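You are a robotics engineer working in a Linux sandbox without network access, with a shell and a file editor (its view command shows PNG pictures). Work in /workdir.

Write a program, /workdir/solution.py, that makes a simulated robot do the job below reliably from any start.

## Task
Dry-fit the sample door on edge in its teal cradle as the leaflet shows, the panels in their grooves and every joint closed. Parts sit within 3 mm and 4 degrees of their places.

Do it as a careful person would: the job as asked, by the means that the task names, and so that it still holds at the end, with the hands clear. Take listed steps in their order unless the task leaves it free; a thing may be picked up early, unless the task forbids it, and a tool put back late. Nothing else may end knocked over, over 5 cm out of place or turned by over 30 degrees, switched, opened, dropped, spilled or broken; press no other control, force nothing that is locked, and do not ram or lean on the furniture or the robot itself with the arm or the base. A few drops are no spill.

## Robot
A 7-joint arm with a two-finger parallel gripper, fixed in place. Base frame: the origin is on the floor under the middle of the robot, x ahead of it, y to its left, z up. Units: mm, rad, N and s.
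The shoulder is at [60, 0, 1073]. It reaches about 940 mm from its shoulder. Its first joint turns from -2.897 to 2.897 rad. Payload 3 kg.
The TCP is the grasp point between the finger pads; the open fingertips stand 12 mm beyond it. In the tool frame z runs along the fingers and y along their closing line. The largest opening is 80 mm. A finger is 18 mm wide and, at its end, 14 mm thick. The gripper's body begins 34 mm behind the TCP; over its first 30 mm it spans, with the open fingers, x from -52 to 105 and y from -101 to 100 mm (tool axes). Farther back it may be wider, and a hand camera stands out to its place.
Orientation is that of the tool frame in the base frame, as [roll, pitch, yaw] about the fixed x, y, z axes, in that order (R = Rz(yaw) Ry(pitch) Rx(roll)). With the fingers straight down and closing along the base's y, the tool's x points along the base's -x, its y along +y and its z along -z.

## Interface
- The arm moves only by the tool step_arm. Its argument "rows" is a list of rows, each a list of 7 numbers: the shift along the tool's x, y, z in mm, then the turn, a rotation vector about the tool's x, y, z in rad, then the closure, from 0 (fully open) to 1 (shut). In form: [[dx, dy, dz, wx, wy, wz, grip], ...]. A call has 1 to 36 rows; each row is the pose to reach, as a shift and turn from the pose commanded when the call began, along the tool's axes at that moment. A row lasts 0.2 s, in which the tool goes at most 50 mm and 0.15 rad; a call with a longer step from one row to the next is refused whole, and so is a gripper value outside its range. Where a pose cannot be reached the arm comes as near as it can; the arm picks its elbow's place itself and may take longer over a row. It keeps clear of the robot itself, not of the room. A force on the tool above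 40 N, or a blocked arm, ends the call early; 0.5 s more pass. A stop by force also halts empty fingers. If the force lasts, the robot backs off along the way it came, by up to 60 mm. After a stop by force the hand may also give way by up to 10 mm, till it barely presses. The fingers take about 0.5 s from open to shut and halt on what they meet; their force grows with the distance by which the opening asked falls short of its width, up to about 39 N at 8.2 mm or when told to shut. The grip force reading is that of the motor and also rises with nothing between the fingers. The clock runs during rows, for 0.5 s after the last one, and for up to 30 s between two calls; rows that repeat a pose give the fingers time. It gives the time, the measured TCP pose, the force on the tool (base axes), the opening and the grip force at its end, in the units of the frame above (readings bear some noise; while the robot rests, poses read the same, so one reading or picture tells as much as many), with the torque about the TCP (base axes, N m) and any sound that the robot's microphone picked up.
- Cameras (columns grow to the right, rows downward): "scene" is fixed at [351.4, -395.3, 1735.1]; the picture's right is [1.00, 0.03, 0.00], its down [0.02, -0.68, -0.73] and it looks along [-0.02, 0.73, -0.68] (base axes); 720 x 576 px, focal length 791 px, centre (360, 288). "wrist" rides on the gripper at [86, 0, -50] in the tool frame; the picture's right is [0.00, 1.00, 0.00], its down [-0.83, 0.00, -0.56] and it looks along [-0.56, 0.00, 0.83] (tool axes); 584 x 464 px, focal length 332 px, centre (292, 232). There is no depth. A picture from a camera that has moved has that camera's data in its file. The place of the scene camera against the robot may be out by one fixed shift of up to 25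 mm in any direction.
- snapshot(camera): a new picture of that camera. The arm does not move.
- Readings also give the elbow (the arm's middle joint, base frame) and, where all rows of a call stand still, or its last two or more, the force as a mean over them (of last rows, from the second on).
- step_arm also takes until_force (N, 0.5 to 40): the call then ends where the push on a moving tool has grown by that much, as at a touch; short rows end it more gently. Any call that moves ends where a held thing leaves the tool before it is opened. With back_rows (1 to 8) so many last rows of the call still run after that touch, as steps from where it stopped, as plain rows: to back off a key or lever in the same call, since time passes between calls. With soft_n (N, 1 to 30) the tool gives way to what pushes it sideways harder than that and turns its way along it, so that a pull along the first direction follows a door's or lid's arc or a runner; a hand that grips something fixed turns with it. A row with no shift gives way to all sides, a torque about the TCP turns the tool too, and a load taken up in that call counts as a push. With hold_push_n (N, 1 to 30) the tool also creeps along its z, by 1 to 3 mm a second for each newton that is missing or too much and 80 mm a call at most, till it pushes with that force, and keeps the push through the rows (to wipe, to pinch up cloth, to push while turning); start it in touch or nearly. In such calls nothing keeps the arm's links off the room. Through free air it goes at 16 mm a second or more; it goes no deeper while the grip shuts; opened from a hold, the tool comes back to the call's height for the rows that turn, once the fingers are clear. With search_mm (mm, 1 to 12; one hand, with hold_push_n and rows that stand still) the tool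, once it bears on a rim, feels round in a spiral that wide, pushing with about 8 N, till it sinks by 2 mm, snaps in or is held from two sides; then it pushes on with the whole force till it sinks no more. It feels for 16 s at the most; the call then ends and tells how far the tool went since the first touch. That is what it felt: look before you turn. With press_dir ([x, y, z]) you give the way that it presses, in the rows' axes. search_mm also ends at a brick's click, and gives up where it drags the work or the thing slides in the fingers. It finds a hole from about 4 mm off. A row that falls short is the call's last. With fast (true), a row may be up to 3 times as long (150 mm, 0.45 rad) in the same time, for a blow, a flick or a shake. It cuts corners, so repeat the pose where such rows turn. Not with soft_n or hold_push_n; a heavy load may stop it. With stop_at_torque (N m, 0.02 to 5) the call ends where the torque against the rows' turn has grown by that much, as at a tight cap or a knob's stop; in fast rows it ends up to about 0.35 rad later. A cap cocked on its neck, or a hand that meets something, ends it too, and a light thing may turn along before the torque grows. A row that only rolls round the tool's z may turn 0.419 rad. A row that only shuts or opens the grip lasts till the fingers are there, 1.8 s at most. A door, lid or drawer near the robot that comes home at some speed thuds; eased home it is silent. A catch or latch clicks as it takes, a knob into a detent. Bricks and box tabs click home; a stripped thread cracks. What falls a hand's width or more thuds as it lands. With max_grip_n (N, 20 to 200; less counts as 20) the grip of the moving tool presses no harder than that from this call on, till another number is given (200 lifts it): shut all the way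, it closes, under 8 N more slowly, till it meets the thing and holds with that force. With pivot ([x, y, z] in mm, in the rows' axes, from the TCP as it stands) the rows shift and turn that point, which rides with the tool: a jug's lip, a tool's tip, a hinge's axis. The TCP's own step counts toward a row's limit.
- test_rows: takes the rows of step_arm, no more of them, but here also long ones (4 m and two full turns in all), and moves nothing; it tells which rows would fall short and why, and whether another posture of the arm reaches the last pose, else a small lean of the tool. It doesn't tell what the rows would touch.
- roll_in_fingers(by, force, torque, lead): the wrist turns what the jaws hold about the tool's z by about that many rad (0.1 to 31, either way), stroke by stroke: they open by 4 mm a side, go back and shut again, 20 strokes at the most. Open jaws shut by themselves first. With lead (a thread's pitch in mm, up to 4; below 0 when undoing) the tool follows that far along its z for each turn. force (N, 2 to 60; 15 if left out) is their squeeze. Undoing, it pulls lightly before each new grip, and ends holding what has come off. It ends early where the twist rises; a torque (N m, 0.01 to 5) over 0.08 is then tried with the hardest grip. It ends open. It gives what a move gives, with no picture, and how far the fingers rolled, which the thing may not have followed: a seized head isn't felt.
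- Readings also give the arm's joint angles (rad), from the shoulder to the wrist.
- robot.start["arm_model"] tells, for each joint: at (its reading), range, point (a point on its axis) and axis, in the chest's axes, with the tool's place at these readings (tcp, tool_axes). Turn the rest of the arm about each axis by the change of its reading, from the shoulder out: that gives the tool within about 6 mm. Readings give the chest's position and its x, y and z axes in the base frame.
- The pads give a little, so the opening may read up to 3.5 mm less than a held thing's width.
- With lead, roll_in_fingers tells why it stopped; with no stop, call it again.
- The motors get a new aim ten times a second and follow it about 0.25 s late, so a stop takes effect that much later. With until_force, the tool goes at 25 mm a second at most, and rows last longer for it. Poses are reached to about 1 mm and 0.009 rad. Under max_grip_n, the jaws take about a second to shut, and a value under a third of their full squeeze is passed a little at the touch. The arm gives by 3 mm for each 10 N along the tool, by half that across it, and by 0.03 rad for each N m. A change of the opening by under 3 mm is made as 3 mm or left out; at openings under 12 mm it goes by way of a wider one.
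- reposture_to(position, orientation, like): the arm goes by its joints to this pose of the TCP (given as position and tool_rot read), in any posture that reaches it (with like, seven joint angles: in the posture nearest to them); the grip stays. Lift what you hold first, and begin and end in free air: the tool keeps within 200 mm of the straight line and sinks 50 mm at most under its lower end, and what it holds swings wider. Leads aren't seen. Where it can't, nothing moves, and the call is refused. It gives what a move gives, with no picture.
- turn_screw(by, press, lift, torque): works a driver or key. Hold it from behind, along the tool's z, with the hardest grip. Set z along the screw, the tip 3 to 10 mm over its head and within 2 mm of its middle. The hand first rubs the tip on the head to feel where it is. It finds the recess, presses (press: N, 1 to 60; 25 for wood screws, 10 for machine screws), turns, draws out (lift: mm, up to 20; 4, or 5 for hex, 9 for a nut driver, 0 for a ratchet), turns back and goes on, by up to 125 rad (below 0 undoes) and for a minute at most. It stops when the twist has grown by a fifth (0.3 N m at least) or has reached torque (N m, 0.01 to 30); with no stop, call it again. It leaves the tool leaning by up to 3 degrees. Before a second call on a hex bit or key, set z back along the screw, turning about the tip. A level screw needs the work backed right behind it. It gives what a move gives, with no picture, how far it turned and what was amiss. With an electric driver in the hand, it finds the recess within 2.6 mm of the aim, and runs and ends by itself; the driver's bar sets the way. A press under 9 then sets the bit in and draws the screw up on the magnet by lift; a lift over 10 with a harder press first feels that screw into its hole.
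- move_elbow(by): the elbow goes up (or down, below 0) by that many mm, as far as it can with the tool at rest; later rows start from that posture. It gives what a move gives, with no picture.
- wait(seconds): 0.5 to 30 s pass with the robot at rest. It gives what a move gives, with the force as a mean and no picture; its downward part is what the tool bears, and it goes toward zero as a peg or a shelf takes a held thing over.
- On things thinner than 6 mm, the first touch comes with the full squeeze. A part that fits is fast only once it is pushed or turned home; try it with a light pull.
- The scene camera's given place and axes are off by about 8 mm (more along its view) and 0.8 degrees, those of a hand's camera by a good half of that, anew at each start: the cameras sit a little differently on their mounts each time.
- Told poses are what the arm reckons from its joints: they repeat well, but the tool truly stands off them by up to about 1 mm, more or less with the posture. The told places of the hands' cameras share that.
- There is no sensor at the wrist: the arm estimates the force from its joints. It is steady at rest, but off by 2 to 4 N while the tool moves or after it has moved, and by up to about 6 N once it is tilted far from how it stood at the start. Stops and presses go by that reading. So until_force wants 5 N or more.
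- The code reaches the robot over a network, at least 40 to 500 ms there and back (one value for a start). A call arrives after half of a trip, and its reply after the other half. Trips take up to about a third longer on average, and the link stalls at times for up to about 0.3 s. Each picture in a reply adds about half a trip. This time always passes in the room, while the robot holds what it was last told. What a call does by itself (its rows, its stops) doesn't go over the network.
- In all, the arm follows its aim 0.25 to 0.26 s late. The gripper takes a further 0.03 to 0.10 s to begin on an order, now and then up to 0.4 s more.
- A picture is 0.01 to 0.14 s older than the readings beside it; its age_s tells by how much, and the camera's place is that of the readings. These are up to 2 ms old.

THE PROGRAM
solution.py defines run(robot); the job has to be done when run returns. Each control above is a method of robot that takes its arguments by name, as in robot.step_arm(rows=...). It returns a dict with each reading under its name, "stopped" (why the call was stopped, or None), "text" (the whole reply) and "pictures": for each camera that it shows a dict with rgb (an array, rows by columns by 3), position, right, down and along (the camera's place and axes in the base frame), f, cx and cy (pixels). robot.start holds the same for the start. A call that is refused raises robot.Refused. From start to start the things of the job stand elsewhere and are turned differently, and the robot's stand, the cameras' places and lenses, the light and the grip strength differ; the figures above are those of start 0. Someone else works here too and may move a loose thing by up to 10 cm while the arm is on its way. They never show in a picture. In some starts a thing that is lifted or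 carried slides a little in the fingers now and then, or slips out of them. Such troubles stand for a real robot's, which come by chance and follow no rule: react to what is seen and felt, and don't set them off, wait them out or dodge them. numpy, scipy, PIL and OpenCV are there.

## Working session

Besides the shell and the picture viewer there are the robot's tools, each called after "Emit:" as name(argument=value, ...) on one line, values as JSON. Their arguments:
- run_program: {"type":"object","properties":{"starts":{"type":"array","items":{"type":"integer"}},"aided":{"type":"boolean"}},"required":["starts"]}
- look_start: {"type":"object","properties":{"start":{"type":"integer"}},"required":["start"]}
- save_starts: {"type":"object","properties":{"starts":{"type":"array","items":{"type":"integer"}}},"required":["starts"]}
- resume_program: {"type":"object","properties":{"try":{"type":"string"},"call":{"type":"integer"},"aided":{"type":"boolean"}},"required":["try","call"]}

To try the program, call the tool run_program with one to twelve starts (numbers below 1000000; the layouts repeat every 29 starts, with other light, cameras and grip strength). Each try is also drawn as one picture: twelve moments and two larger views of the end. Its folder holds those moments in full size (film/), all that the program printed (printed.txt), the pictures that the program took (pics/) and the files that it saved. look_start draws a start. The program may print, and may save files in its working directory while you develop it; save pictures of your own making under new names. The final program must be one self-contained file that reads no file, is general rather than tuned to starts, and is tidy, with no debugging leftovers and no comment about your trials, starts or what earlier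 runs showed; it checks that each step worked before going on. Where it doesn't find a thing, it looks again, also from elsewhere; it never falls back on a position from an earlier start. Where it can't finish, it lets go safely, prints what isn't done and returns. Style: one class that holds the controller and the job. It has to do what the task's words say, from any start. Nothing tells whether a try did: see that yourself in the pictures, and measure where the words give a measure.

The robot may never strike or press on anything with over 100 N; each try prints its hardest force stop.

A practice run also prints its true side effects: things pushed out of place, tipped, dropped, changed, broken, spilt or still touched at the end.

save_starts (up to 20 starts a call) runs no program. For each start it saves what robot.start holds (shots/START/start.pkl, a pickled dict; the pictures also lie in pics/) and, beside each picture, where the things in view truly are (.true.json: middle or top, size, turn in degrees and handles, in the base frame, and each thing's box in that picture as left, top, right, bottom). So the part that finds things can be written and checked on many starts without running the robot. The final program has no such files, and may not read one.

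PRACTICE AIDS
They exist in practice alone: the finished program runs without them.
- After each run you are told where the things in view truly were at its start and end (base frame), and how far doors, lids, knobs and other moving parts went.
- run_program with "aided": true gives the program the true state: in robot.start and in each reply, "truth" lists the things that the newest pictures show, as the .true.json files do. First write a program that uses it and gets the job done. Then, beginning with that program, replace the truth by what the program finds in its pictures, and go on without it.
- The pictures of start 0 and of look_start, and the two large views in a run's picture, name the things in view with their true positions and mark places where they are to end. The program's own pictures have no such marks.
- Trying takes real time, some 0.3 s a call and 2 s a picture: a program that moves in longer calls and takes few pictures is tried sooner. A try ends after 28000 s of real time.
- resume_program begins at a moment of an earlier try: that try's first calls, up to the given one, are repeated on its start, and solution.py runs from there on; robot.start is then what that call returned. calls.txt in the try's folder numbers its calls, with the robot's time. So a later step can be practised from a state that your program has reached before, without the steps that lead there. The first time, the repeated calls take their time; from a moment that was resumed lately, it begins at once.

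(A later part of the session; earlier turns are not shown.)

```bash
cd /workdir/dev && cat build.sh && ./build.sh && wc -l p*.py tail.py ../solution.py && cat tail.py && cat p1_geom.py p2_arm.py
```

```text
#!/bin/bash
cd /workdir/dev; python - $1 <<'P'
import sys,glob,ast,zlib,base64
s=''.join(open(f).read() for f in sorted(glob.glob('p[0-9]_*.py')))+''.join(open(f).read() for f in ['tail.py']+sys.argv[1:])
ast.parse(s)
open('../solution.py','w').write(s+f"import zlib,base64\n_SRC=zlib.decompress(base64.b64decode({base64.b64encode(zlib.compress(s.encode()))!r})).decode()\n")
print(s.count('\n'),'lines')
P
1496 lines
   180 p1_geom.py
   128 p2_arm.py
   181 p3_vis.py
   212 p4_find.py
    74 p5_grasp.py
   667 p6_job.py
    54 tail.py
  1498 ../solution.py
  2994 total


# ---- development only
import pickle, time, traceback
_T0 = time.time(); _N = [0]
def _fmt(a):
    if isinstance(a, SimpleNamespace): return a.kind[:3] + _fmt(a.pose[:3, 3].round()) + (f"{a.support:.2f}" if hasattr(a, "support") else "")
    if isinstance(a, np.ndarray) and a.shape == (6,): a = a * [1, 1, 1, 57.3, 57.3, 57.3]
    if isinstance(a, (list, tuple, np.ndarray)): return "[" + " ".join(_fmt(x) for x in a) + "]"
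    if isinstance(a, (float, np.floating)): return f"{a:.2f}".rstrip("0").rstrip(".") if abs(a) < 1 else f"{a:.1f}".rstrip("0").rstrip(".")
    return str(a)
_LOG = []
def log(*a):
    _LOG.append(f"{_N[0]} " + " ".join(_fmt(x) for x in a))
    if globals().get("VERBOSE"): print(_LOG[-1], flush=True)
class _Rec:
    def __init__(s, robot):
        s.robot, s.Refused, s.start, s.calls = robot, robot.Refused, robot.start, []
    def __getattr__(s, name):
        def call(**k):
            _N[0] += 1
            try: r = getattr(s.robot, name)(**k)
            except s.Refused as e:
                s.calls.append((name, k, str(e))); log("REFUSED", name, str(e)[:200]); raise
            c = dict(r)
            if c.get("pictures"): c["pictures"] = {n: dict(p, rgb=cv2.imencode(".png", p["rgb"])[1]) for n, p in c["pictures"].items()}
            s.calls.append((name, k, c)); return r
        return call
_run = run
_ch = DoorFitter.check_hold
def _check_hold(self):
    if DEV_SCENE: self.robot.snapshot(camera="scene")
    return _ch(self)
DoorFitter.check_hold = _check_hold
DEV_SCENE = True
import copy, sys
_STATES = {}
def _state(f, where):
    return copy.deepcopy(dict(where=where, frame=f.frame, mount=f.mount, parts=f.parts, held=f.held, errand=f.errand, gripped=f.gripped, in_hand=f.in_hand,
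                              leaflet=f.fixtures[2:], tool=f.tool, gap=f.gap, joints=f.joints, aim=f.aim, bias=f.bias, closure=f.closure))
_look = DoorFitter.look
def _looked(self):
    view = _look(self)
    _STATES[_N[0]] = dict(_state(self, sys._getframe(1).f_code.co_name), error=view.error)
    return view
DoorFitter.look = _looked
def run(robot):
    rec = _Rec(robot)
    try: _run(rec)
    except Exception: log(traceback.format_exc())
    finally:
        pickle.dump(dict(start=rec.start, calls=rec.calls, source=_SRC, states=_STATES), open("rec.pkl", "wb"))
        open("log.txt", "w").write("\n".join(_LOG) + "\n")
        print("calls", _N[0], "real", round(time.time() - _T0), "|", _LOG[-1][-150:])
"""Dry-fits the sample door in its cradle, in the order of the leaflet.

Poses are 4x4 matrices in mm. The kit frame has its origin on the board under the middle of the
cradle, x along the door (to the right, seen from the robot), y away from the robot and z up.
The frames of the parts lie as the kit frame does when the part stands in the door.
"""
from contextlib import suppress
from functools import cache
from itertools import islice, product
from types import SimpleNamespace

import cv2
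import numpy as np
from scipy.sparse.csgraph import dijkstra
from scipy.spatial import ConvexHull
from scipy.spatial.transform import Rotation


# ---------------------------------------------------------------- poses

def shift(x=0.0, y=0.0, z=0.0):
    pose = np.eye(4)
    pose[:3, 3] = x, y, z
    return pose


def turn(x=0.0, y=0.0, z=0.0):
    """Rotation by a rotation vector given in degrees."""
    pose = np.eye(4)
    pose[:3, :3] = cv2.Rodrigues(np.radians([x, y, z], dtype=float))[0]
    return pose


def from_twist(twist):
    return shift(*twist[:3]) @ turn(*np.degrees(twist[3:]))


def to_twist(pose):
    return np.r_[pose[:3, 3], Rotation.from_matrix(pose[:3, :3]).as_rotvec()]


def inv(pose):
    return np.linalg.inv(pose)


def apply(pose, points):
    return np.asarray(points, float) @ pose[:3, :3].T + pose[:3, 3]


def apart(a, b):
    """Distance in mm and angle in degrees between two poses."""
    twist = to_twist(inv(a) @ b)
    return np.linalg.norm(twist[:3]), np.degrees(np.linalg.norm(twist[3:]))


# ---------------------------------------------------------------- shapes

def prism(outline, low, high, axis):
    """Corners and edges of an outline drawn out along an axis."""
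    n = len(outline)
    corners = np.array([np.insert(np.array(p, float), axis, t) for t in (low, high) for p in outline])
    pairs = [(k + i, k + (i + 1) % n) for k in (0, n) for i in range(n)] + [(i, i + n) for i in range(n)]
    return corners, corners[np.array(pairs)]


def block(x0, x1, y0, y1, z0, z1):
    return prism([(y0, z0), (y1, z0), (y1, z1), (y0, z1)], x0, x1, 0)


def tongue(x0, x1, heights):
    """Corners and edges of a 6 mm plate through these heights; at its tips it is chamfered."""
    rings = np.array([[(x1 - inset, y, z), (x0 + inset, y, z), (x0 + inset, -y, z), (x1 - inset, -y, z)]
                      for z in heights for inset, y in [(3, 1.8) if abs(z) > 62 else (0, 3)]], float)
    pairs = (rings[[0, -1]], np.roll(rings[[0, -1]], 1, 1)), (rings[:-1], rings[1:])
    return rings.reshape(-1, 3), np.concatenate([np.stack(pair, 2).reshape(-1, 2, 3) for pair in pairs])


def make_shape(prisms, spacing=3.0):
    """Points along the edges for fitting, hull planes for hiding and boxes for keeping clear."""
    points, directions, numbers = [], [], []
    for number, (a, b) in enumerate(np.concatenate([edges for _, edges in prisms])):
        length = np.linalg.norm(b - a)
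        n = int(min(length / spacing, 12 + length / (3 * spacing)))
        points += [a + (b - a) * (i + 0.5) / n for i in range(n)]
        directions += [(b - a) / length] * n
        numbers += [number] * n
    bounds = np.array([(corners.min(0), corners.max(0)) for corners, _ in prisms])
    return SimpleNamespace(
        points=np.array(points), directions=np.array(directions), numbers=np.array(numbers),
        corners=[corners for corners, _ in prisms],
        hulls=[np.unique(ConvexHull(corners).equations.round(5), axis=0) for corners, _ in prisms],
        box_poses=np.array([shift(*middle) for middle in bounds.mean(1)]),
        box_halves=(bounds[:, 1] - bounds[:, 0]) / 2)


def grooved_outline(low_groove, high_groove, mouth):
    """Section (width, thickness) of a stile or rail."""
    plain = [(22.5, -9.5), (22.5, 9.5)]
    grooved = [(22.5, -9.5), (22.5, -mouth), (12.5, -3.3), (12.5, 3.3), (22.5, mouth), (22.5, 9.5)]
    return (grooved if high_groove else plain) + [(-w, -t) for w, t in (grooved if low_groove else plain)]


def stile_shape(groove_up, ends_only=False):
    corners, edges = prism([(t, w) for w, t in grooved_outline(not groove_up, groove_up, 4.45)], -160, 160, 0)
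    return make_shape([(corners, edges[edges[:, 0, 0] == edges[:, 1, 0]] if ends_only else edges)], 2.0)


def rail_shape(two_grooves):
    tenons = [tongue(-12.5 if two_grooves else -22.5, 12.5, end * np.array([55, 61.5, 64.5])) for end in (-1, 1)]
    return make_shape([prism(grooved_outline(two_grooves, True, 3.3), -55, 55, 2)] + tenons)


def slot(x, y, half_length, height):
    return [block(x - half_length, x + half_length, y + side * 3.3, y + side * 18, 0, height) for side in (-1, 1)]


def kit_shape():
    prisms = [block(-440, 440, -160, 160, -12, 0), block(-185, 185, -45, 45, 0, CRADLE_FLOOR)]
    for end in (-1, 1):
        prisms.append(prism([(end * 160.6, CRADLE_FLOOR), (end * 178, CRADLE_FLOOR), (end * 178, 90),
                             (end * 166.6, 90), (end * 160.6, 69)], -16, 16, 1))
        for side in (-1, 1):
            prisms.append(prism([(side * 10.2, CRADLE_FLOOR), (side * 24, CRADLE_FLOOR), (side * 24, 34),
                                 (side * 13, 34)], end * 95, end * 160, 0))
    for x, y in RAIL_HOLDERS:
        prisms += slot(x, y, 29.6, HOLDER_HEIGHT)
    for x, y in PANEL_STANDS:
        prisms += slot(x, y, 49.3, 33)
    return make_shape(prisms)


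def leaflet_shape():
    """The sheet leans back by 30 degrees from its foot."""
    shape = make_shape([prism([(0, 0), (1, 0), (153.5, 264), (152.5, 264)], -210, 210, 0)])
    shape.box_poses, shape.box_halves = np.array([turn(x=-30) @ shift(z=152.5)]), np.array([[210, 0.5, 152.5]])
    return shape


def finger_shape(gap):
    outlines = ([(0, 11), (14, 11), (14, -6), (0, -6)], [(8, -6), (15, -3), (26, -22), (26, -36), (18, -36), (18, -22)])
    return make_shape([prism([(side * (gap / 2 + y), z) for y, z in outline], -9.5, 9.5, 0)
                       for side in (-1, 1) for outline in outlines])


def pad_shape():
    """The straight edges that the hand camera sees of the open fingers' dark pads."""
    right = np.array([[(8.65, 42, 9.5), (8.65, 48, 9.5)], [(8.65, 49.4, -4.6), (8.65, 49.4, 7.5)],
                      [(-8.65, 42, -5.65), (-8.65, 47.5, -5.65)], [(-7, 48.45, -5.65), (7, 48.45, -5.65)]])
    edges = np.concatenate([right, right * [1, -1, 1]])
    shape = make_shape([(edges.reshape(-1, 3), edges)], 0.6)
    shape.hulls = []
    return shape


CRADLE_FLOOR = 10.0
STILE_TOP = CRADLE_FLOOR + 45
MIDDLE = STILE_TOP + 55
HOLDER_HEIGHT = 11.0
PARTS = {"stile": 2, "rail": 3, "panel": 2}
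RAIL_HOLDERS = [(-270, -60), (-360, -60), (-270, 50)]
PANEL_STANDS = [(310, -60), (310, 50)]
SHAPES = {
    "kit": kit_shape(),
    "pads": pad_shape(),
    "table": make_shape([block(-900, 900, -300, 700, -60, -12)]),
    "leaflet": leaflet_shape(),
    "bottom stile": stile_shape(True),
    "top stile": stile_shape(False),
    "stile ends": stile_shape(False, ends_only=True),
    "end rail": rail_shape(False),
    "mid rail": rail_shape(True),
    "rail": make_shape([block(-22.5, 22.5, -9.5, 9.5, -55, 55), block(-12.5, 12.5, -2.5, 2.5, -64, 64)]),
    "panel": make_shape([tongue(-55.2, 55.2, (-64.5, -61.5, 61.5, 64.5))], 1.0),
}


def body(kind, pose, sigma=None):
    """A thing in the scene; `step` is the step of the leaflet that it fulfils."""
    return SimpleNamespace(kind=kind, pose=pose, sigma=sigma, step=None, nudged=False)


# ---------------------------------------------------------------- kinematics

LEAST_ROOM = 0.1
ELBOW_LIMIT = -30.0     # the arm stops for its own body when the elbow goes farther back


def arm_model(start):
    model = start["arm_model"]
    chest = shift(*start["chest position"])
    chest[:3, :3] = np.array(start["chest axes"]).T
    tool = shift(*model["tcp"])
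    tool[:3, :3] = Rotation.from_matrix(np.array(model["tool_axes"]).T).as_matrix()
    axes = np.array(model["axis"]) @ chest[:3, :3].T
    axes /= np.linalg.norm(axes, axis=1, keepdims=True)
    low, high = np.array(model["range"]).T
    return SimpleNamespace(at=np.array(model["at"]), low=low, high=high, points=apply(chest, model["point"]),
                           axes=axes, cross=np.array([np.cross(np.eye(3), a) for a in axes]), tool=chest @ tool)


def forward(arm, joints):
    """Tool poses, joint points and joint axes for rows of joint angles."""
    chain = np.tile(np.eye(4), (len(joints), 1, 1))
    points, axes = [], []
    for j, cross in enumerate(arm.cross):
        points.append(chain[:, :3, :3] @ arm.points[j] + chain[:, :3, 3])
        axes.append(chain[:, :3, :3] @ arm.axes[j])
        angle = (joints[:, j] - arm.at[j])[:, None, None]
        chain[:, :3, :3] = chain[:, :3, :3] @ (np.eye(3) + np.sin(angle) * cross + (1 - np.cos(angle)) * cross @ cross)
        chain[:, :3, 3] = points[-1] - chain[:, :3, :3] @ arm.points[j]
    return chain @ arm.tool, np.stack(points, 1), np.stack(axes, 1)


def solve_joints(arm, poses, joints, steps=40, relax=0.3):
    """Damped least squares that also eases away from the joint limits; gives joints and which ones arrived."""
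    for step in range(steps):
        tool, points, axes = forward(arm, joints)
        spin = Rotation.from_matrix(poses[..., :3, :3] @ tool[:, :3, :3].transpose(0, 2, 1)).as_rotvec()
        error = np.c_[(poses[..., :3, 3] - tool[:, :3, 3]) / 300, spin][..., None]
        jac_t = np.concatenate([np.cross(axes, tool[:, None, :3, 3] - points) / 300, axes], 2)
        jac = jac_t.transpose(0, 2, 1)
        ease = np.exp((arm.low - joints) / 0.25) - np.exp((joints - arm.high) / 0.25)
        ease[:, 2] -= 0.15 * joints[:, 2]
        ease[:, 4] -= 0.03 * joints[:, 4]
        forwards = np.cross(axes[:, :3], points[:, 3:4] - points[:, :3])[..., 0] / 300
        ease[:, :3] += forwards * np.minimum(np.exp((ELBOW_LIMIT - points[:, 3:4, 0]) / 60), 2)
        ease = ease[..., None] * relax * (step < steps - 8)
        change = (jac_t @ np.linalg.solve(jac @ jac_t + 1e-3 * np.eye(6), error - jac @ ease) + ease)[..., 0]
        change /= np.maximum(1, np.abs(change).max(1, keepdims=True) / 0.4)
        joints = np.clip(joints + change, arm.low, arm.high)
    return joints, np.linalg.norm(error[..., 0], axis=1) < 0.002


def joint_room(arm, joints):
    """The least distance to a joint limit, the stretched elbow or the robot's body, in rad.

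    With the wrist nearly straight its rolling joints swing wide, so they need more room.
    """
    room = np.minimum(joints - arm.low, arm.high - joints)
    room[:, [4, 6]] -= 0.5 * np.exp(-(joints[:, 5:6] / 0.3) ** 2)
    elbow = (forward(arm, joints)[1][:, 2:4, 0] - ELBOW_LIMIT) / 200
    return np.c_[room, joints[:, 3] - 0.45, elbow + [0.1, 0]].min(1)


def postures(arm, pose, near):
    """Elbow-up joint angles that reach the pose, the roomiest and closest to `near` first."""
    reach = pose[:3, 3] - arm.points[0]
    heading = np.arctan2(reach[1], reach[0])
    seeds = [near] + [[heading - 0.8 * swing, 0.5, swing, 1.8, twist, 0.8 - abs(twist) / 4, roll]
                      for swing, twist, roll in product((-1.0, 0.0, 1.0), (0.0, 2.2, -2.2), (-2.6, -0.8, 1.0))]
    joints, arrived = solve_joints(arm, pose, np.array(seeds))
    room = joint_room(arm, joints)
    heights = forward(arm, joints)[1][:, :, 2]
    elbow_up = (heights[:, 3] > (heights[:, 1] + heights[:, 5]) / 2 + 20) & (np.abs(joints[:, 2]) < 1.6)
    cost = 0.06 * np.abs(joints - near).sum(1) - 3 * np.minimum(room, 0.5) + 0.1 * np.abs(joints[:, 4])
    return [joints[i] for i in np.argsort(cost) if arrived[i] and elbow_up[i] and room[i] > LEAST_ROOM]


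# ---------------------------------------------------------------- keeping clear

def boxes(bounds):
    """Poses and half sizes of boxes given as (x0, x1, y0, y1, z0, z1)."""
    bounds = np.array(bounds, float).reshape(-1, 3, 2)
    return np.array([shift(*middle) for middle in bounds.mean(2)]), np.ptp(bounds, axis=2) / 2


def boxes_of(bodies):
    return (np.concatenate([b.pose @ SHAPES[b.kind].box_poses for b in bodies]),
            np.concatenate([SHAPES[b.kind].box_halves for b in bodies]))


def finger_boxes(gap):
    steps = [(0, 14, -6, 11.5), (4, 21, -14, -6), (8, 26, -36, -14)]
    return boxes([(-9, 9, side * (gap / 2 + y0), side * (gap / 2 + y1), z0, z1)
                  for side in (-1, 1) for y0, y1, z0, z1 in steps])


def hand_boxes():
    poses, halves = boxes([(-21, 21, -101, 101, -50, -34), (-26, 26, -101, 101, -70, -50),
                           (-31, 31, -102, 102, -108, -70), (-52, -28, -17, 17, -84, -44),
                           (30, 90, -13, 13, -105, -70), (-65, 65, -65, 65, -230, -108)])
    return np.concatenate([poses, [shift(91, 0, -66) @ turn(y=-34)]]), np.concatenate([halves, [[14, 14, 14]]])


def clearance(poses, moving, fixed):
    """For each pose of a set of moving boxes, their least gap to the fixed boxes (below 0: overlap)."""
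    (own, a), (others, b) = moving, fixed
    relative = inv(others) @ (np.reshape(poses, (-1, 1, 4, 4)) @ own)[:, :, None]
    rot, t = relative[..., :3, :3], relative[..., :3, 3:]
    size, a, b = np.abs(rot), a[:, None, None, :], b[:, :, None]
    faces = np.maximum(np.abs(t[..., 0]) - b[..., 0] - (size * a).sum(-1),
                       np.abs((rot * t).sum(-2)) - a[..., 0, :] - (size * b).sum(-2))
    one, two = [1, 2, 0], [2, 0, 1]
    edges = (np.abs(t[..., two, :] * rot[..., one, :] - t[..., one, :] * rot[..., two, :])
             - b[..., one, :] * size[..., two, :] - b[..., two, :] * size[..., one, :]
             - a[..., one] * size[..., two] - a[..., two] * size[..., one]) / np.sqrt(np.maximum(1 - rot ** 2, 1e-4))
    return np.maximum(faces.max(-1), np.where(size < 0.999, edges, -np.inf).max((-1, -2))).min((1, 2))


def gap_between(bodies, others):
    return clearance(np.eye(4), boxes_of(bodies), boxes_of(others))[0]


def link_clearance(points, fixed):
    """The same for the forearm and the wrist, given the joint points of each posture."""
    balls = np.stack([points[:, 3], (points[:, 3] + points[:, 5]) / 2, points[:, 5]], 1)
    local = np.einsum("mij,nkj->nkmi", inv(fixed[0])[:, :3], np.dstack([balls, np.ones(balls.shape[:2])]))
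    return np.linalg.norm(np.maximum(np.abs(local) - fixed[1], 0), axis=-1).min((1, 2)) - 70
```

```bash
cd /workdir/dev && cat p3_vis.py p4_find.py
```

```text
# ---------------------------------------------------------------- pictures

FIXED = [1e-3] * 6
ARM_SIGMA = [0.7, 0.7, 0.7, 0.1, 0.1, 0.1]
MOUNT_SIGMA = [8, 8, 8, 0.45, 0.45, 0.45]
KIT = body("kit", np.eye(4), FIXED)


def make_view(picture, frame, tool=None, gap=80.0, mount=np.eye(4)):
    """A picture with its camera, in the given frame; with the tool's pose, the fingers count as hiding things."""
    told = shift(*picture["position"])
    axes = np.array([picture["right"], picture["down"], picture["along"]]).T
    told[:3, :3] = Rotation.from_matrix(axes).as_matrix()
    told = inv(frame) @ told
    return SimpleNamespace(
        image=cv2.GaussianBlur(picture["rgb"].astype(np.float32), (0, 0), 0.6), focal=picture["f"],
        centre=np.array([picture["cx"], picture["cy"]]) - 0.5, told=told, error=np.eye(4), mount=mount,
        camera=told @ mount, tool=tool, fingers=None if tool is None else finger_shape(gap), tints=None)


def true_tool(view):
    return view.told @ view.error @ inv(view.told) @ view.tool


def project(view, points):
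    local = apply(inv(view.camera), points)
    return local[..., :2] / np.maximum(local[..., 2:], 1.0) * view.focal + view.centre


def in_frame(view, pixels, border=3):
    return ((pixels > border) & (pixels < 2 * view.centre - border)).all(-1)


def sample(image, pixels):
    return cv2.remap(image, pixels.astype(np.float32), None, cv2.INTER_LINEAR, borderMode=cv2.BORDER_REPLICATE)


def hidden(view, points, bodies):
    """Which of the points lie behind a body or a finger."""
    covered = np.zeros(len(points), bool)
    solids = [(SHAPES[b.kind], b.pose, 0.2) for b in bodies]
    if view.fingers:
        solids.append((view.fingers, true_tool(view), -1.5))
    for shape, pose, shrink in solids:
        eye = apply(inv(pose), view.camera[:3, 3])
        rays = (points - view.camera[:3, 3]) @ pose[:3, :3]
        for planes in shape.hulls:
            slope = planes[:, :3] @ rays.T + 1e-9
            crossing = -(planes[:, :3] @ eye + planes[:, 3] + shrink)[:, None] / slope
            enter = np.where(slope < 0, crossing, 0).max(0)
            covered |= np.maximum(enter, 0) < np.where(slope > 0, crossing, 1).min(0).clip(None, 1)
    return covered


def find_edges(view, thing, bodies, reach):
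    """For each visible edge point of a body, the offset in pixels to the likeliest edge in the picture."""
    shape = SHAPES[thing.kind]
    points = apply(thing.pose, shape.points)
    pixels = project(view, points)
    keep = np.flatnonzero(in_frame(view, pixels, reach + 2))
    if thing.kind != "pads":
        keep = keep[~hidden(view, points[keep], bodies)]
    if len(keep) < 5:
        return None
    points, pixels, numbers = points[keep], pixels[keep], shape.numbers[keep]
    along = project(view, points + shape.directions[keep] @ thing.pose[:3, :3].T) - pixels
    normals = along[:, ::-1] * [1, -1] / (np.linalg.norm(along, axis=1, keepdims=True) + 1e-9)
    steps = np.arange(-reach - 1.5, reach + 1.51, 0.5)
    colours = sample(view.image, pixels[:, None] + steps[:, None] * normals[:, None])
    slopes = (colours[:, 2:] - colours[:, :-2]) / (colours[:, 2:] + colours[:, :-2] + 80).mean(2, keepdims=True)
    same = (numbers[1:] == numbers[:-1])[:, None, None]
    pooled = slopes.copy()
    pooled[1:] += np.where(same, slopes[:-1], slopes[1:])
    pooled[:-1] += np.where(same, slopes[1:], slopes[:-1])
    contrast = np.linalg.norm(pooled - 0.5 * pooled.mean(2, keepdims=True), axis=2)
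    left, middle, right = contrast[:, :-2], contrast[:, 1:-1], contrast[:, 2:]
    offsets = steps[2:-2] + 0.25 * (left - right) / np.minimum(left - 2 * middle + right, -1e-9)
    strength = np.where((middle > left) & (middle >= right), middle ** 2 / (middle ** 2 + 0.05 ** 2), 0)
    best = (strength * np.exp(-0.5 * (steps[2:-2] / (0.8 * reach + 0.5)) ** 2)).argmax(1)
    rows = np.arange(len(best))
    return SimpleNamespace(points=points, normals=normals, offsets=np.clip(offsets[rows, best], -reach - 1, reach + 1),
                           strength=strength[rows, best], scale=np.linalg.norm(along, axis=1))


def fit(views, things, others, reaches, settle=False, mounting=False):
    """Moves the things until their edges lie on those of the pictures.

    Each thing carries `sigma`, how far it may shift (mm) and turn (degrees) along its own axes.
    With `settle` each view's `error` (of the told arm pose) is fitted too, with `mounting` their common `mount`.
    """
    sigma = np.array([t.sigma for t in things] + [ARM_SIGMA if settle else FIXED] * len(views)
                     + [MOUNT_SIGMA if mounting else FIXED], float)
    sigma[:, 3:] = np.radians(sigma[:, 3:])
    prior = 1 / sigma.ravel() ** 2
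    anchors = [inv(t.pose) for t in things]
    for reach in reaches:
        rows, matches = [], []
        for k, view in enumerate(views):
            for i, thing in enumerate(things + ([body("pads", true_tool(view))] if mounting else [])):
                found = find_edges(view, thing, things + others, reach)
                if found is None:
                    continue
                local = apply(inv(view.camera), found.points)
                pull = np.c_[found.normals, -(found.normals * local[:, :2]).sum(1) / local[:, 2]]
                pull *= view.focal / local[:, 2:]
                jac = np.zeros((len(pull), len(sigma), 6))
                jac[:, -1] = -np.c_[pull, np.cross(local, pull)]
                if i < len(things):
                    pull = pull @ view.camera[:3, :3].T @ thing.pose[:3, :3]
                    jac[:, i] = np.c_[pull, np.cross(apply(inv(thing.pose), found.points), pull)]
                    jac[:, len(things) + k] = jac[:, -1]
                rows.append(jac.reshape(len(pull), -1))
                matches.append((found.offsets, found.strength))
        if not rows:
            return
        jac, (offsets, strength) = np.concatenate(rows), np.hstack(matches)
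        drift = np.concatenate([to_twist(a @ t.pose) for a, t in zip(anchors, things)]
                               + [to_twist(v.error) * settle for v in views] + [to_twist(views[0].mount) * mounting])
        step = np.zeros(len(prior))
        for scale in np.array([0.6, 0.4, 0.3, 0.25]) * reach:
            weights = 0.1 * strength / (1 + ((offsets - jac @ step) / scale) ** 2) / min(scale, 0.6) ** 2
            step = np.linalg.solve(jac.T * weights @ jac + np.diag(prior), jac.T @ (weights * offsets) - prior * drift)
        changes = [from_twist(twist) for twist in step.reshape(-1, 6)]
        for thing, change in zip(things, changes):
            thing.pose = thing.pose @ change
        for view, change in zip(views, changes[len(things):]):
            if settle or mounting:
                view.error, view.mount = view.error @ change, view.mount @ changes[-1]
                view.camera = view.told @ view.error @ view.mount


def edge_support(views, thing, others, slack=1.0):
    """The share of a body's visible edges that the pictures confirm, the near ones counting more; and their points."""
    found = list(filter(None, (find_edges(view, thing, [thing] + others, 2.5 * slack) for view in views)))
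    if not found:
        return 0.0, 0
    hits = np.concatenate([f.strength * np.exp(-0.5 * (f.offsets / slack) ** 2) for f in found])
    return np.average(hits, weights=np.concatenate([f.scale ** 2 + 1e-6 for f in found])), len(hits)


def plan_view(view, image, plane, xs, ys):
    """The image as seen square on to a plane, and where it is valid."""
    pixels = project(view, apply(plane, np.stack(np.broadcast_arrays(xs, ys[:, None], 0.0), -1)))
    return sample(image, pixels), in_frame(view, pixels)


def find_cradle(view, shoulder, height):
    """Score and rough kit pose of the teal bar that best matches the cradle's base."""
    red, green, blue = np.log(view.image + 8).transpose(2, 0, 1)
    tint = (green + blue) / 2 - red
    tint -= np.clip(np.percentile(tint, 75), -0.1, 0.1)
    teal = np.clip((tint - 0.12) / 0.15, 0, 1) * np.clip((0.25 - np.abs(green - blue)) / 0.1, 0, 1)
    xs, ys = np.arange(-700, 701, 5.0), np.arange(250, 951, 5.0)
    best = (-1.0, None)
    for angle in range(-180, 0, 3):
        plane = shift(shoulder[0], shoulder[1], height) @ turn(z=angle)
        seen, valid = plan_view(view, teal.astype(np.float32), plane @ shift(z=CRADLE_FLOOR), xs, ys)
        inner, outer = (cv2.boxFilter(seen * valid, -1, size, normalize=False) for size in ((73, 17), (93, 37)))
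        score = inner / (73 * 17) - 1.5 * (outer - inner) / (93 * 37 - 73 * 17)
        row, column = np.unravel_index(score.argmax(), score.shape)
        if score[row, column] > best[0]:
            best = (score[row, column], plane @ shift(xs[column], ys[row]))
    return best


def mount_from_pads(views):
    """A first guess of the hand camera's mounting error, from where the open fingers' pads show."""
    grey = np.log(np.mean([view.image.mean(2) for view in views], 0) + 20)
    points = SHAPES["pads"].points[::2]
    inward = np.sign(points[:, 1:2]) * [0, 44.5, 0] + [5, 0, -3] - points
    inward *= 1.3 / np.linalg.norm(inward, axis=1, keepdims=True)
    shifts = np.array(list(product(np.arange(-18, 18.1), np.arange(-18, 18.1), np.arange(-24, 24.1, 2))))
    view = views[0]
    levels = []
    for side in (points - inward, points + inward):
        local = apply(inv(view.told) @ view.tool, side)[:, None] - shifts
        pixels = local[..., :2] / local[..., 2:] * view.focal + view.centre
        levels.append(np.hstack([sample(grey, part) for part in np.array_split(pixels, 2, 1)]))
    return shift(*shifts[np.tanh(2 * (levels[0] - levels[1])).mean(0).argmax()])


# ---------------------------------------------------------------- finding parts

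def tints(view):
    """Per pixel how much it looks like wood and like a pale tenon, judged against the grey board."""
    if view.tints is None:
        shades = np.log(view.image + 4)
        spots = np.array(list(product(range(-430, 431, 10), range(-150, 151, 10), [0])))
        spots = spots[in_frame(view, project(view, spots))]
        spots = spots[~hidden(view, spots, [KIT])]
        if len(spots) > 20:
            colours = sample(shades, project(view, spots)[None])[0]
            warmth = colours[:, 0] - colours[:, 2]
            shades = shades - np.median(colours[warmth <= np.percentile(warmth, 40)], 0)
        red, green, blue = shades.transpose(2, 0, 1)
        wood = np.clip((red - blue - 0.12) / 0.15, 0, 1) * np.clip((red - green - 0.03) / 0.08, 0, 1)
        view.tints = np.dstack([wood, 2 * green - red - blue]).astype(np.float32)
    return view.tints


def plan_maps(views, known, height, xs, ys):
    """Edge direction (two layers) and woodiness at one height, averaged over the views; known parts are left out."""
    total, count = np.zeros((len(ys), len(xs), 3), np.float32), np.full((len(ys), len(xs), 1), 0.3, np.float32)
    for view in views:
        clear = np.ones(view.image.shape[:2], np.float32)
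        for shape, pose, margin in [(view.fingers, true_tool(view), 15)] + [(SHAPES[b.kind], b.pose, 1) for b in known]:
            for corners in shape.corners:
                outline = cv2.convexHull(project(view, apply(pose, corners)).astype(np.int32))
                cv2.polylines(cv2.fillConvexPoly(clear, outline, 0), [outline], True, 0, margin)
        layers = np.dstack([np.log(view.image + 30), tints(view)[..., 0], clear])
        seen, valid = plan_view(view, layers, shift(z=height), xs, ys)
        colour = seen[..., :3] - 0.5 * seen[..., :3].mean(2, keepdims=True)
        gx, gy = (cv2.Sobel(colour, -1, *order) / 4 for order in ((1, 0), (0, 1)))
        energy = (gx * gx + gy * gy).sum(2) + 0.04 ** 2
        weight = (valid * seen[..., 4])[..., None]
        total += weight * np.dstack([(gy * gy - gx * gx).sum(2) / energy, -2 * (gx * gy).sum(2) / energy, seen[..., 3]])
        count += weight
    return cv2.GaussianBlur(total / count, (0, 0), 0.8)


def find_rectangles(views, known, length, width, height, most):
    """Poses (x along the length) of the best wooden rectangles of that size that face up at that height."""
    pixel = 2.0
    xs, ys = np.arange(-600, 541, pixel), np.arange(-280, 301, pixel)
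    maps = plan_maps(views, known, height, xs, ys)
    best, angles = np.full(maps.shape[:2], -1.0), np.zeros(maps.shape[:2])
    side = int(np.hypot(length, width) / pixel / 2) + 3
    u, v = np.meshgrid(*[np.arange(-side, side + 1) * pixel] * 2)
    for angle in np.radians(np.arange(0, 180, 450 / length)):
        along, across = np.abs(u * np.cos(angle) + v * np.sin(angle)), np.abs(v * np.cos(angle) - u * np.sin(angle))
        sides = np.maximum(0, 2 - np.abs(across - width / 2)) * (along < length / 2)
        ends = np.maximum(0, 2 - np.abs(along - length / 2)) * (across < width / 2)
        inside = (along < length / 2 - 3) & (across < width / 2 - 3)
        edges = maps[..., 0] * np.cos(2 * angle) + maps[..., 1] * np.sin(2 * angle)
        score = (cv2.filter2D(edges, -1, 0.7 * sides / sides.sum() - 0.3 * ends / ends.sum())
                 + cv2.filter2D(maps[..., 2], -1, inside / inside.sum()) - 1)
        angles[score > best] = np.degrees(angle)
        best = np.maximum(best, score)
    peaks = np.argwhere((best == cv2.dilate(best, np.ones((9, 9)))) & (best > 0.03))
    peaks = peaks[np.argsort(-best[tuple(peaks.T)])[:most]]
    return [shift(xs[column], ys[row], height) @ turn(z=angles[row, column]) for row, column in peaks]


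def best_fit(views, kind, guesses, others, sigma, reaches=(6, 4, 3, 2, 1.5)):
    """The best supported of the fits from several first guesses, as a body with its `support`."""
    things = [body(kind, guess, sigma) for guess in guesses]
    for thing in things:
        fit(views, [thing], others, reaches)
        share, thing.count = edge_support(views, thing, others)
        thing.support = share * min(1.0, thing.count / (25 * len(views)))
    return max(things, key=lambda thing: thing.support)


def likeliest(views, kind, guesses, others, slack, most):
    """The few guesses that the pictures support best as they are."""
    shares = [edge_support(views, body(kind, guess), others, slack)[0] for guess in guesses]
    return [guesses[i] for i in np.argsort(shares)[::-1][:most]]


def fit_in_hand(view, part, width, others):
    """Fits a held part. One that is held by its width settles a little, and may have slid across the pads."""
    if width < 40:
        return best_fit([view], part.kind, [part.pose], others, [0.4, 0.7, 0.4, 0.5, 1, 0.5], (5, 3, 2, 1.5))
    sigma, reaches = [0.7, 3, 3, 4, 0.7, 0.7], (14, 10, 7, 5, 3, 2, 1.5)
    stayed = best_fit([view], part.kind, [part.pose], others, sigma, reaches)
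    if stayed.support > 0.55:
        return stayed
    guesses = [part.pose @ shift(0, y, z) for y, z in product(range(-16, 17, 4), range(-24, 25, 8))]
    slid = best_fit([view], part.kind, likeliest([view], part.kind, guesses, [], 4, 8), others, sigma, reaches)
    return slid if slid.support > stayed.support + 0.2 else stayed


def fit_in_door(view, part, others, sure):
    """Fits a part of the door; unless it sits home with a support of `sure`, it may be caught on its way down or lean."""
    near = (4, 3, 2, 1.5)
    play, guesses = 2, [part.pose @ shift(x) for x in (0, -5, 5)]
    if part.kind == "bottom stile":
        play, guesses = 0.2, [shift(-part.pose[0, 3]) @ part.pose]
    if part.kind == "top stile":
        guesses = likeliest([view], "stile ends", [part.pose @ shift(x) for x in np.arange(-60, 61, 1.5)], others, 1, 1)
    seated = best_fit([view], part.kind, guesses, others, [play, 0.5, 0.2, 0.2, 0.1, 0.3], near)
    if seated.count < 20:
        seated.pose, seated.support = part.pose, woodiness(view, part)
        return seated
    if seated.support > sure:
        return seated
    caught = [seated.pose @ shift(z=z) @ turn(y=tilt) for z, tilt in ((9, 0), (4.5, 1.7), (4.5, -1.7), (9, 3.2), (9, -3.2))]
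    leaning = [shift(z=STILE_TOP) @ turn(x=lean) @ shift(z=-STILE_TOP) @ part.pose for lean in (-8, -6, -3.5, 3.5, 6, 8)]
    astray = best_fit([view], part.kind, caught + leaning, others, [play, 1, 3, 1.5, 1.5, 0.5], near)
    return astray if astray.support > seated.support + 0.18 else seated


def shade(view, thing, others, xs, ys, zs):
    """Mean log colour over a grid of points on a body, or None where most of them can't be seen."""
    points = apply(thing.pose, list(product(xs, ys, zs)))
    pixels = project(view, points)
    seen = in_frame(view, pixels) & ~hidden(view, points, [thing] + others)
    return np.log(sample(view.image, pixels[seen][None])[0] + 10).mean(0) if seen.mean() > 0.5 else None


def woodiness(view, panel):
    """How much of a panel's face shows as wood."""
    points = apply(panel.pose, list(product(range(-30, 31, 10), [0], range(-40, 41, 10))))
    return sample(tints(view)[..., 0], project(view, points)[None]).mean()


def groove_signs(views, rail, others):
    """For both sides of a rail, how much its tenons' corners differ from their middles: they are cut away at a groove."""
    signs = {-1: [], 1: []}
    for view, side, end in product(views, (-1, 1), (-1, 1)):
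        eye = apply(inv(rail.pose), view.camera[:3, 3])
        if abs(eye[1]) > 0.5 * np.linalg.norm(eye):
            corner, middle = (shade(view, rail, others, side * np.array(xs), [2.9 * np.sign(eye[1])],
                                    end * np.array([58, 59.5, 61])) for xs in ((16, 18, 20), (3, 6, 9)))
            if corner is not None and middle is not None:
                signs[side].append(np.linalg.norm(corner - middle - 0.7 * (corner - middle).mean()))
    return [np.median(signs[side]) if signs[side] else 0.1 for side in (-1, 1)]


def name_rails(views, rails, known):
    """Tells the mid rail from the end rails and turns each end rail's frame towards its groove."""
    signs = [groove_signs(views, rail, known + [r for r in rails if r is not rail]) for rail in rails]
    both = [min(pair) for pair in signs]
    mid_known = any(b.kind == "mid rail" for b in known)
    ends_known = sum(b.kind == "end rail" for b in known)
    for rail, (left, right), sign in zip(rails, signs, both):
        is_mid = not mid_known and sign == max(both) and (sign > 0.12 or len(rails) + ends_known == 3)
        rail.kind = "mid rail" if is_mid else "end rail"
        if left > right:
            rail.pose = rail.pose @ turn(z=180)


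def name_stile(views, stile, others):
    """A stile on edge is the bottom one if its groove shows as a dark line on top."""
    stile.kind = "top stile"
    pairs = [[shade(view, stile, others, range(-140, 141, 20), ys, [22.6]) for ys in ((-7, 7), (-1, 1))] for view in views]
    steps = [np.abs(lips - groove).mean() for lips, groove in pairs if lips is not None and groove is not None]
    if steps and np.mean(steps) > 0.1:
        stile.kind = "bottom stile"


def find_leaflet(views, others):
    guesses = [shift(x, y, -11) @ turn(z=yaw) for x, y, yaw in product(range(-48, 49, 16), (164, 182), (-2, 3))]
    return best_fit(views, "leaflet", guesses, others, [10, 8, 0.1, 0.05, 0.05, 3])


def find_parts(views, known, last_seen=()):
    """The parts that the views show, besides the known ones."""
    found = []

    def collect(kind, candidates, sigma):
        family = kind.split()[-1]
        wanted = PARTS[family] - sum(family in b.kind for b in known + found)
        for guesses in candidates() if wanted > 0 else []:
            others = [KIT] + known + found
            thing = best_fit(views, kind, guesses, others, sigma)
            if thing.support > 0.45 and gap_between([thing], [KIT]) > -6 and gap_between([thing], others) > -12:
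                found.append(thing)
                wanted -= 1
                if not wanted:
                    return

    def stiles_on_edge():
        return [[top @ shift(0, dy, dz - 22.5) for dy in (0, -6, 6) for dz in (0, -12)]
                for top in find_rectangles(views, known, 320, 19, 45, 4) + find_rectangles(views, known, 320, 19, 33, 3)]

    def rails_lying():
        poses = [(0, 0, 0), (12, 0, 0), (-6, 0, 0), (0, 10, 0), (0, -10, 0), (-2, 0, 15), (-2, 0, -15)]
        return [[top @ shift(z=dz - 9.5) @ turn(z=90) @ turn(x=90) @ turn(x=pitch, z=roll) for dz, pitch, roll in poses]
                for top in find_rectangles(views, known, 110, 45, 19, 8)]

    def in_slots(slots, height):
        return lambda: [[shift(x + dx, y, height) for dx in (0, -8, 8)] for x, y in slots]

    def in_groove(kind, height, span):
        guesses = [shift(x, 0, height) for x in range(-span, span + 1, 4)]
        return lambda: [likeliest(views, kind, guesses, known + found, 2, 3)]

    collect("panel", in_slots(PANEL_STANDS, 64.5), [6, 1, 1, 2, 1, 1])
    collect("top stile", stiles_on_edge, [8, 6, 6, 4, 2, 2])
    for stile in [thing for thing in found if "stile" in thing.kind]:
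        name_stile(views, stile, [KIT] + known + [thing for thing in found if thing is not stile])
    collect("rail", rails_lying, [8, 8, 8, 6, 6, 8])
    collect("rail", in_slots(RAIL_HOLDERS, HOLDER_HEIGHT + 55), [6, 1, 1, 2, 2, 2])
    for part in last_seen:
        collect(part.kind, lambda: [[part.pose]], [6, 6, 6, 4, 4, 4])
    for kind, height, span in [("bottom stile", STILE_TOP - 22.5, 0), ("top stile", MIDDLE + 77.5, 40),
                               *[("rail", MIDDLE, 136)] * 3, *[("panel", MIDDLE, 104)] * 2]:
        collect(kind, in_groove(kind, height, span), [3, 2, 1, 3, 1, 1])
    rails = [thing for thing in found if thing.kind == "rail"]
    name_rails(views, rails, [KIT] + known + [thing for thing in found if thing.kind != "rail"])
    return found
```

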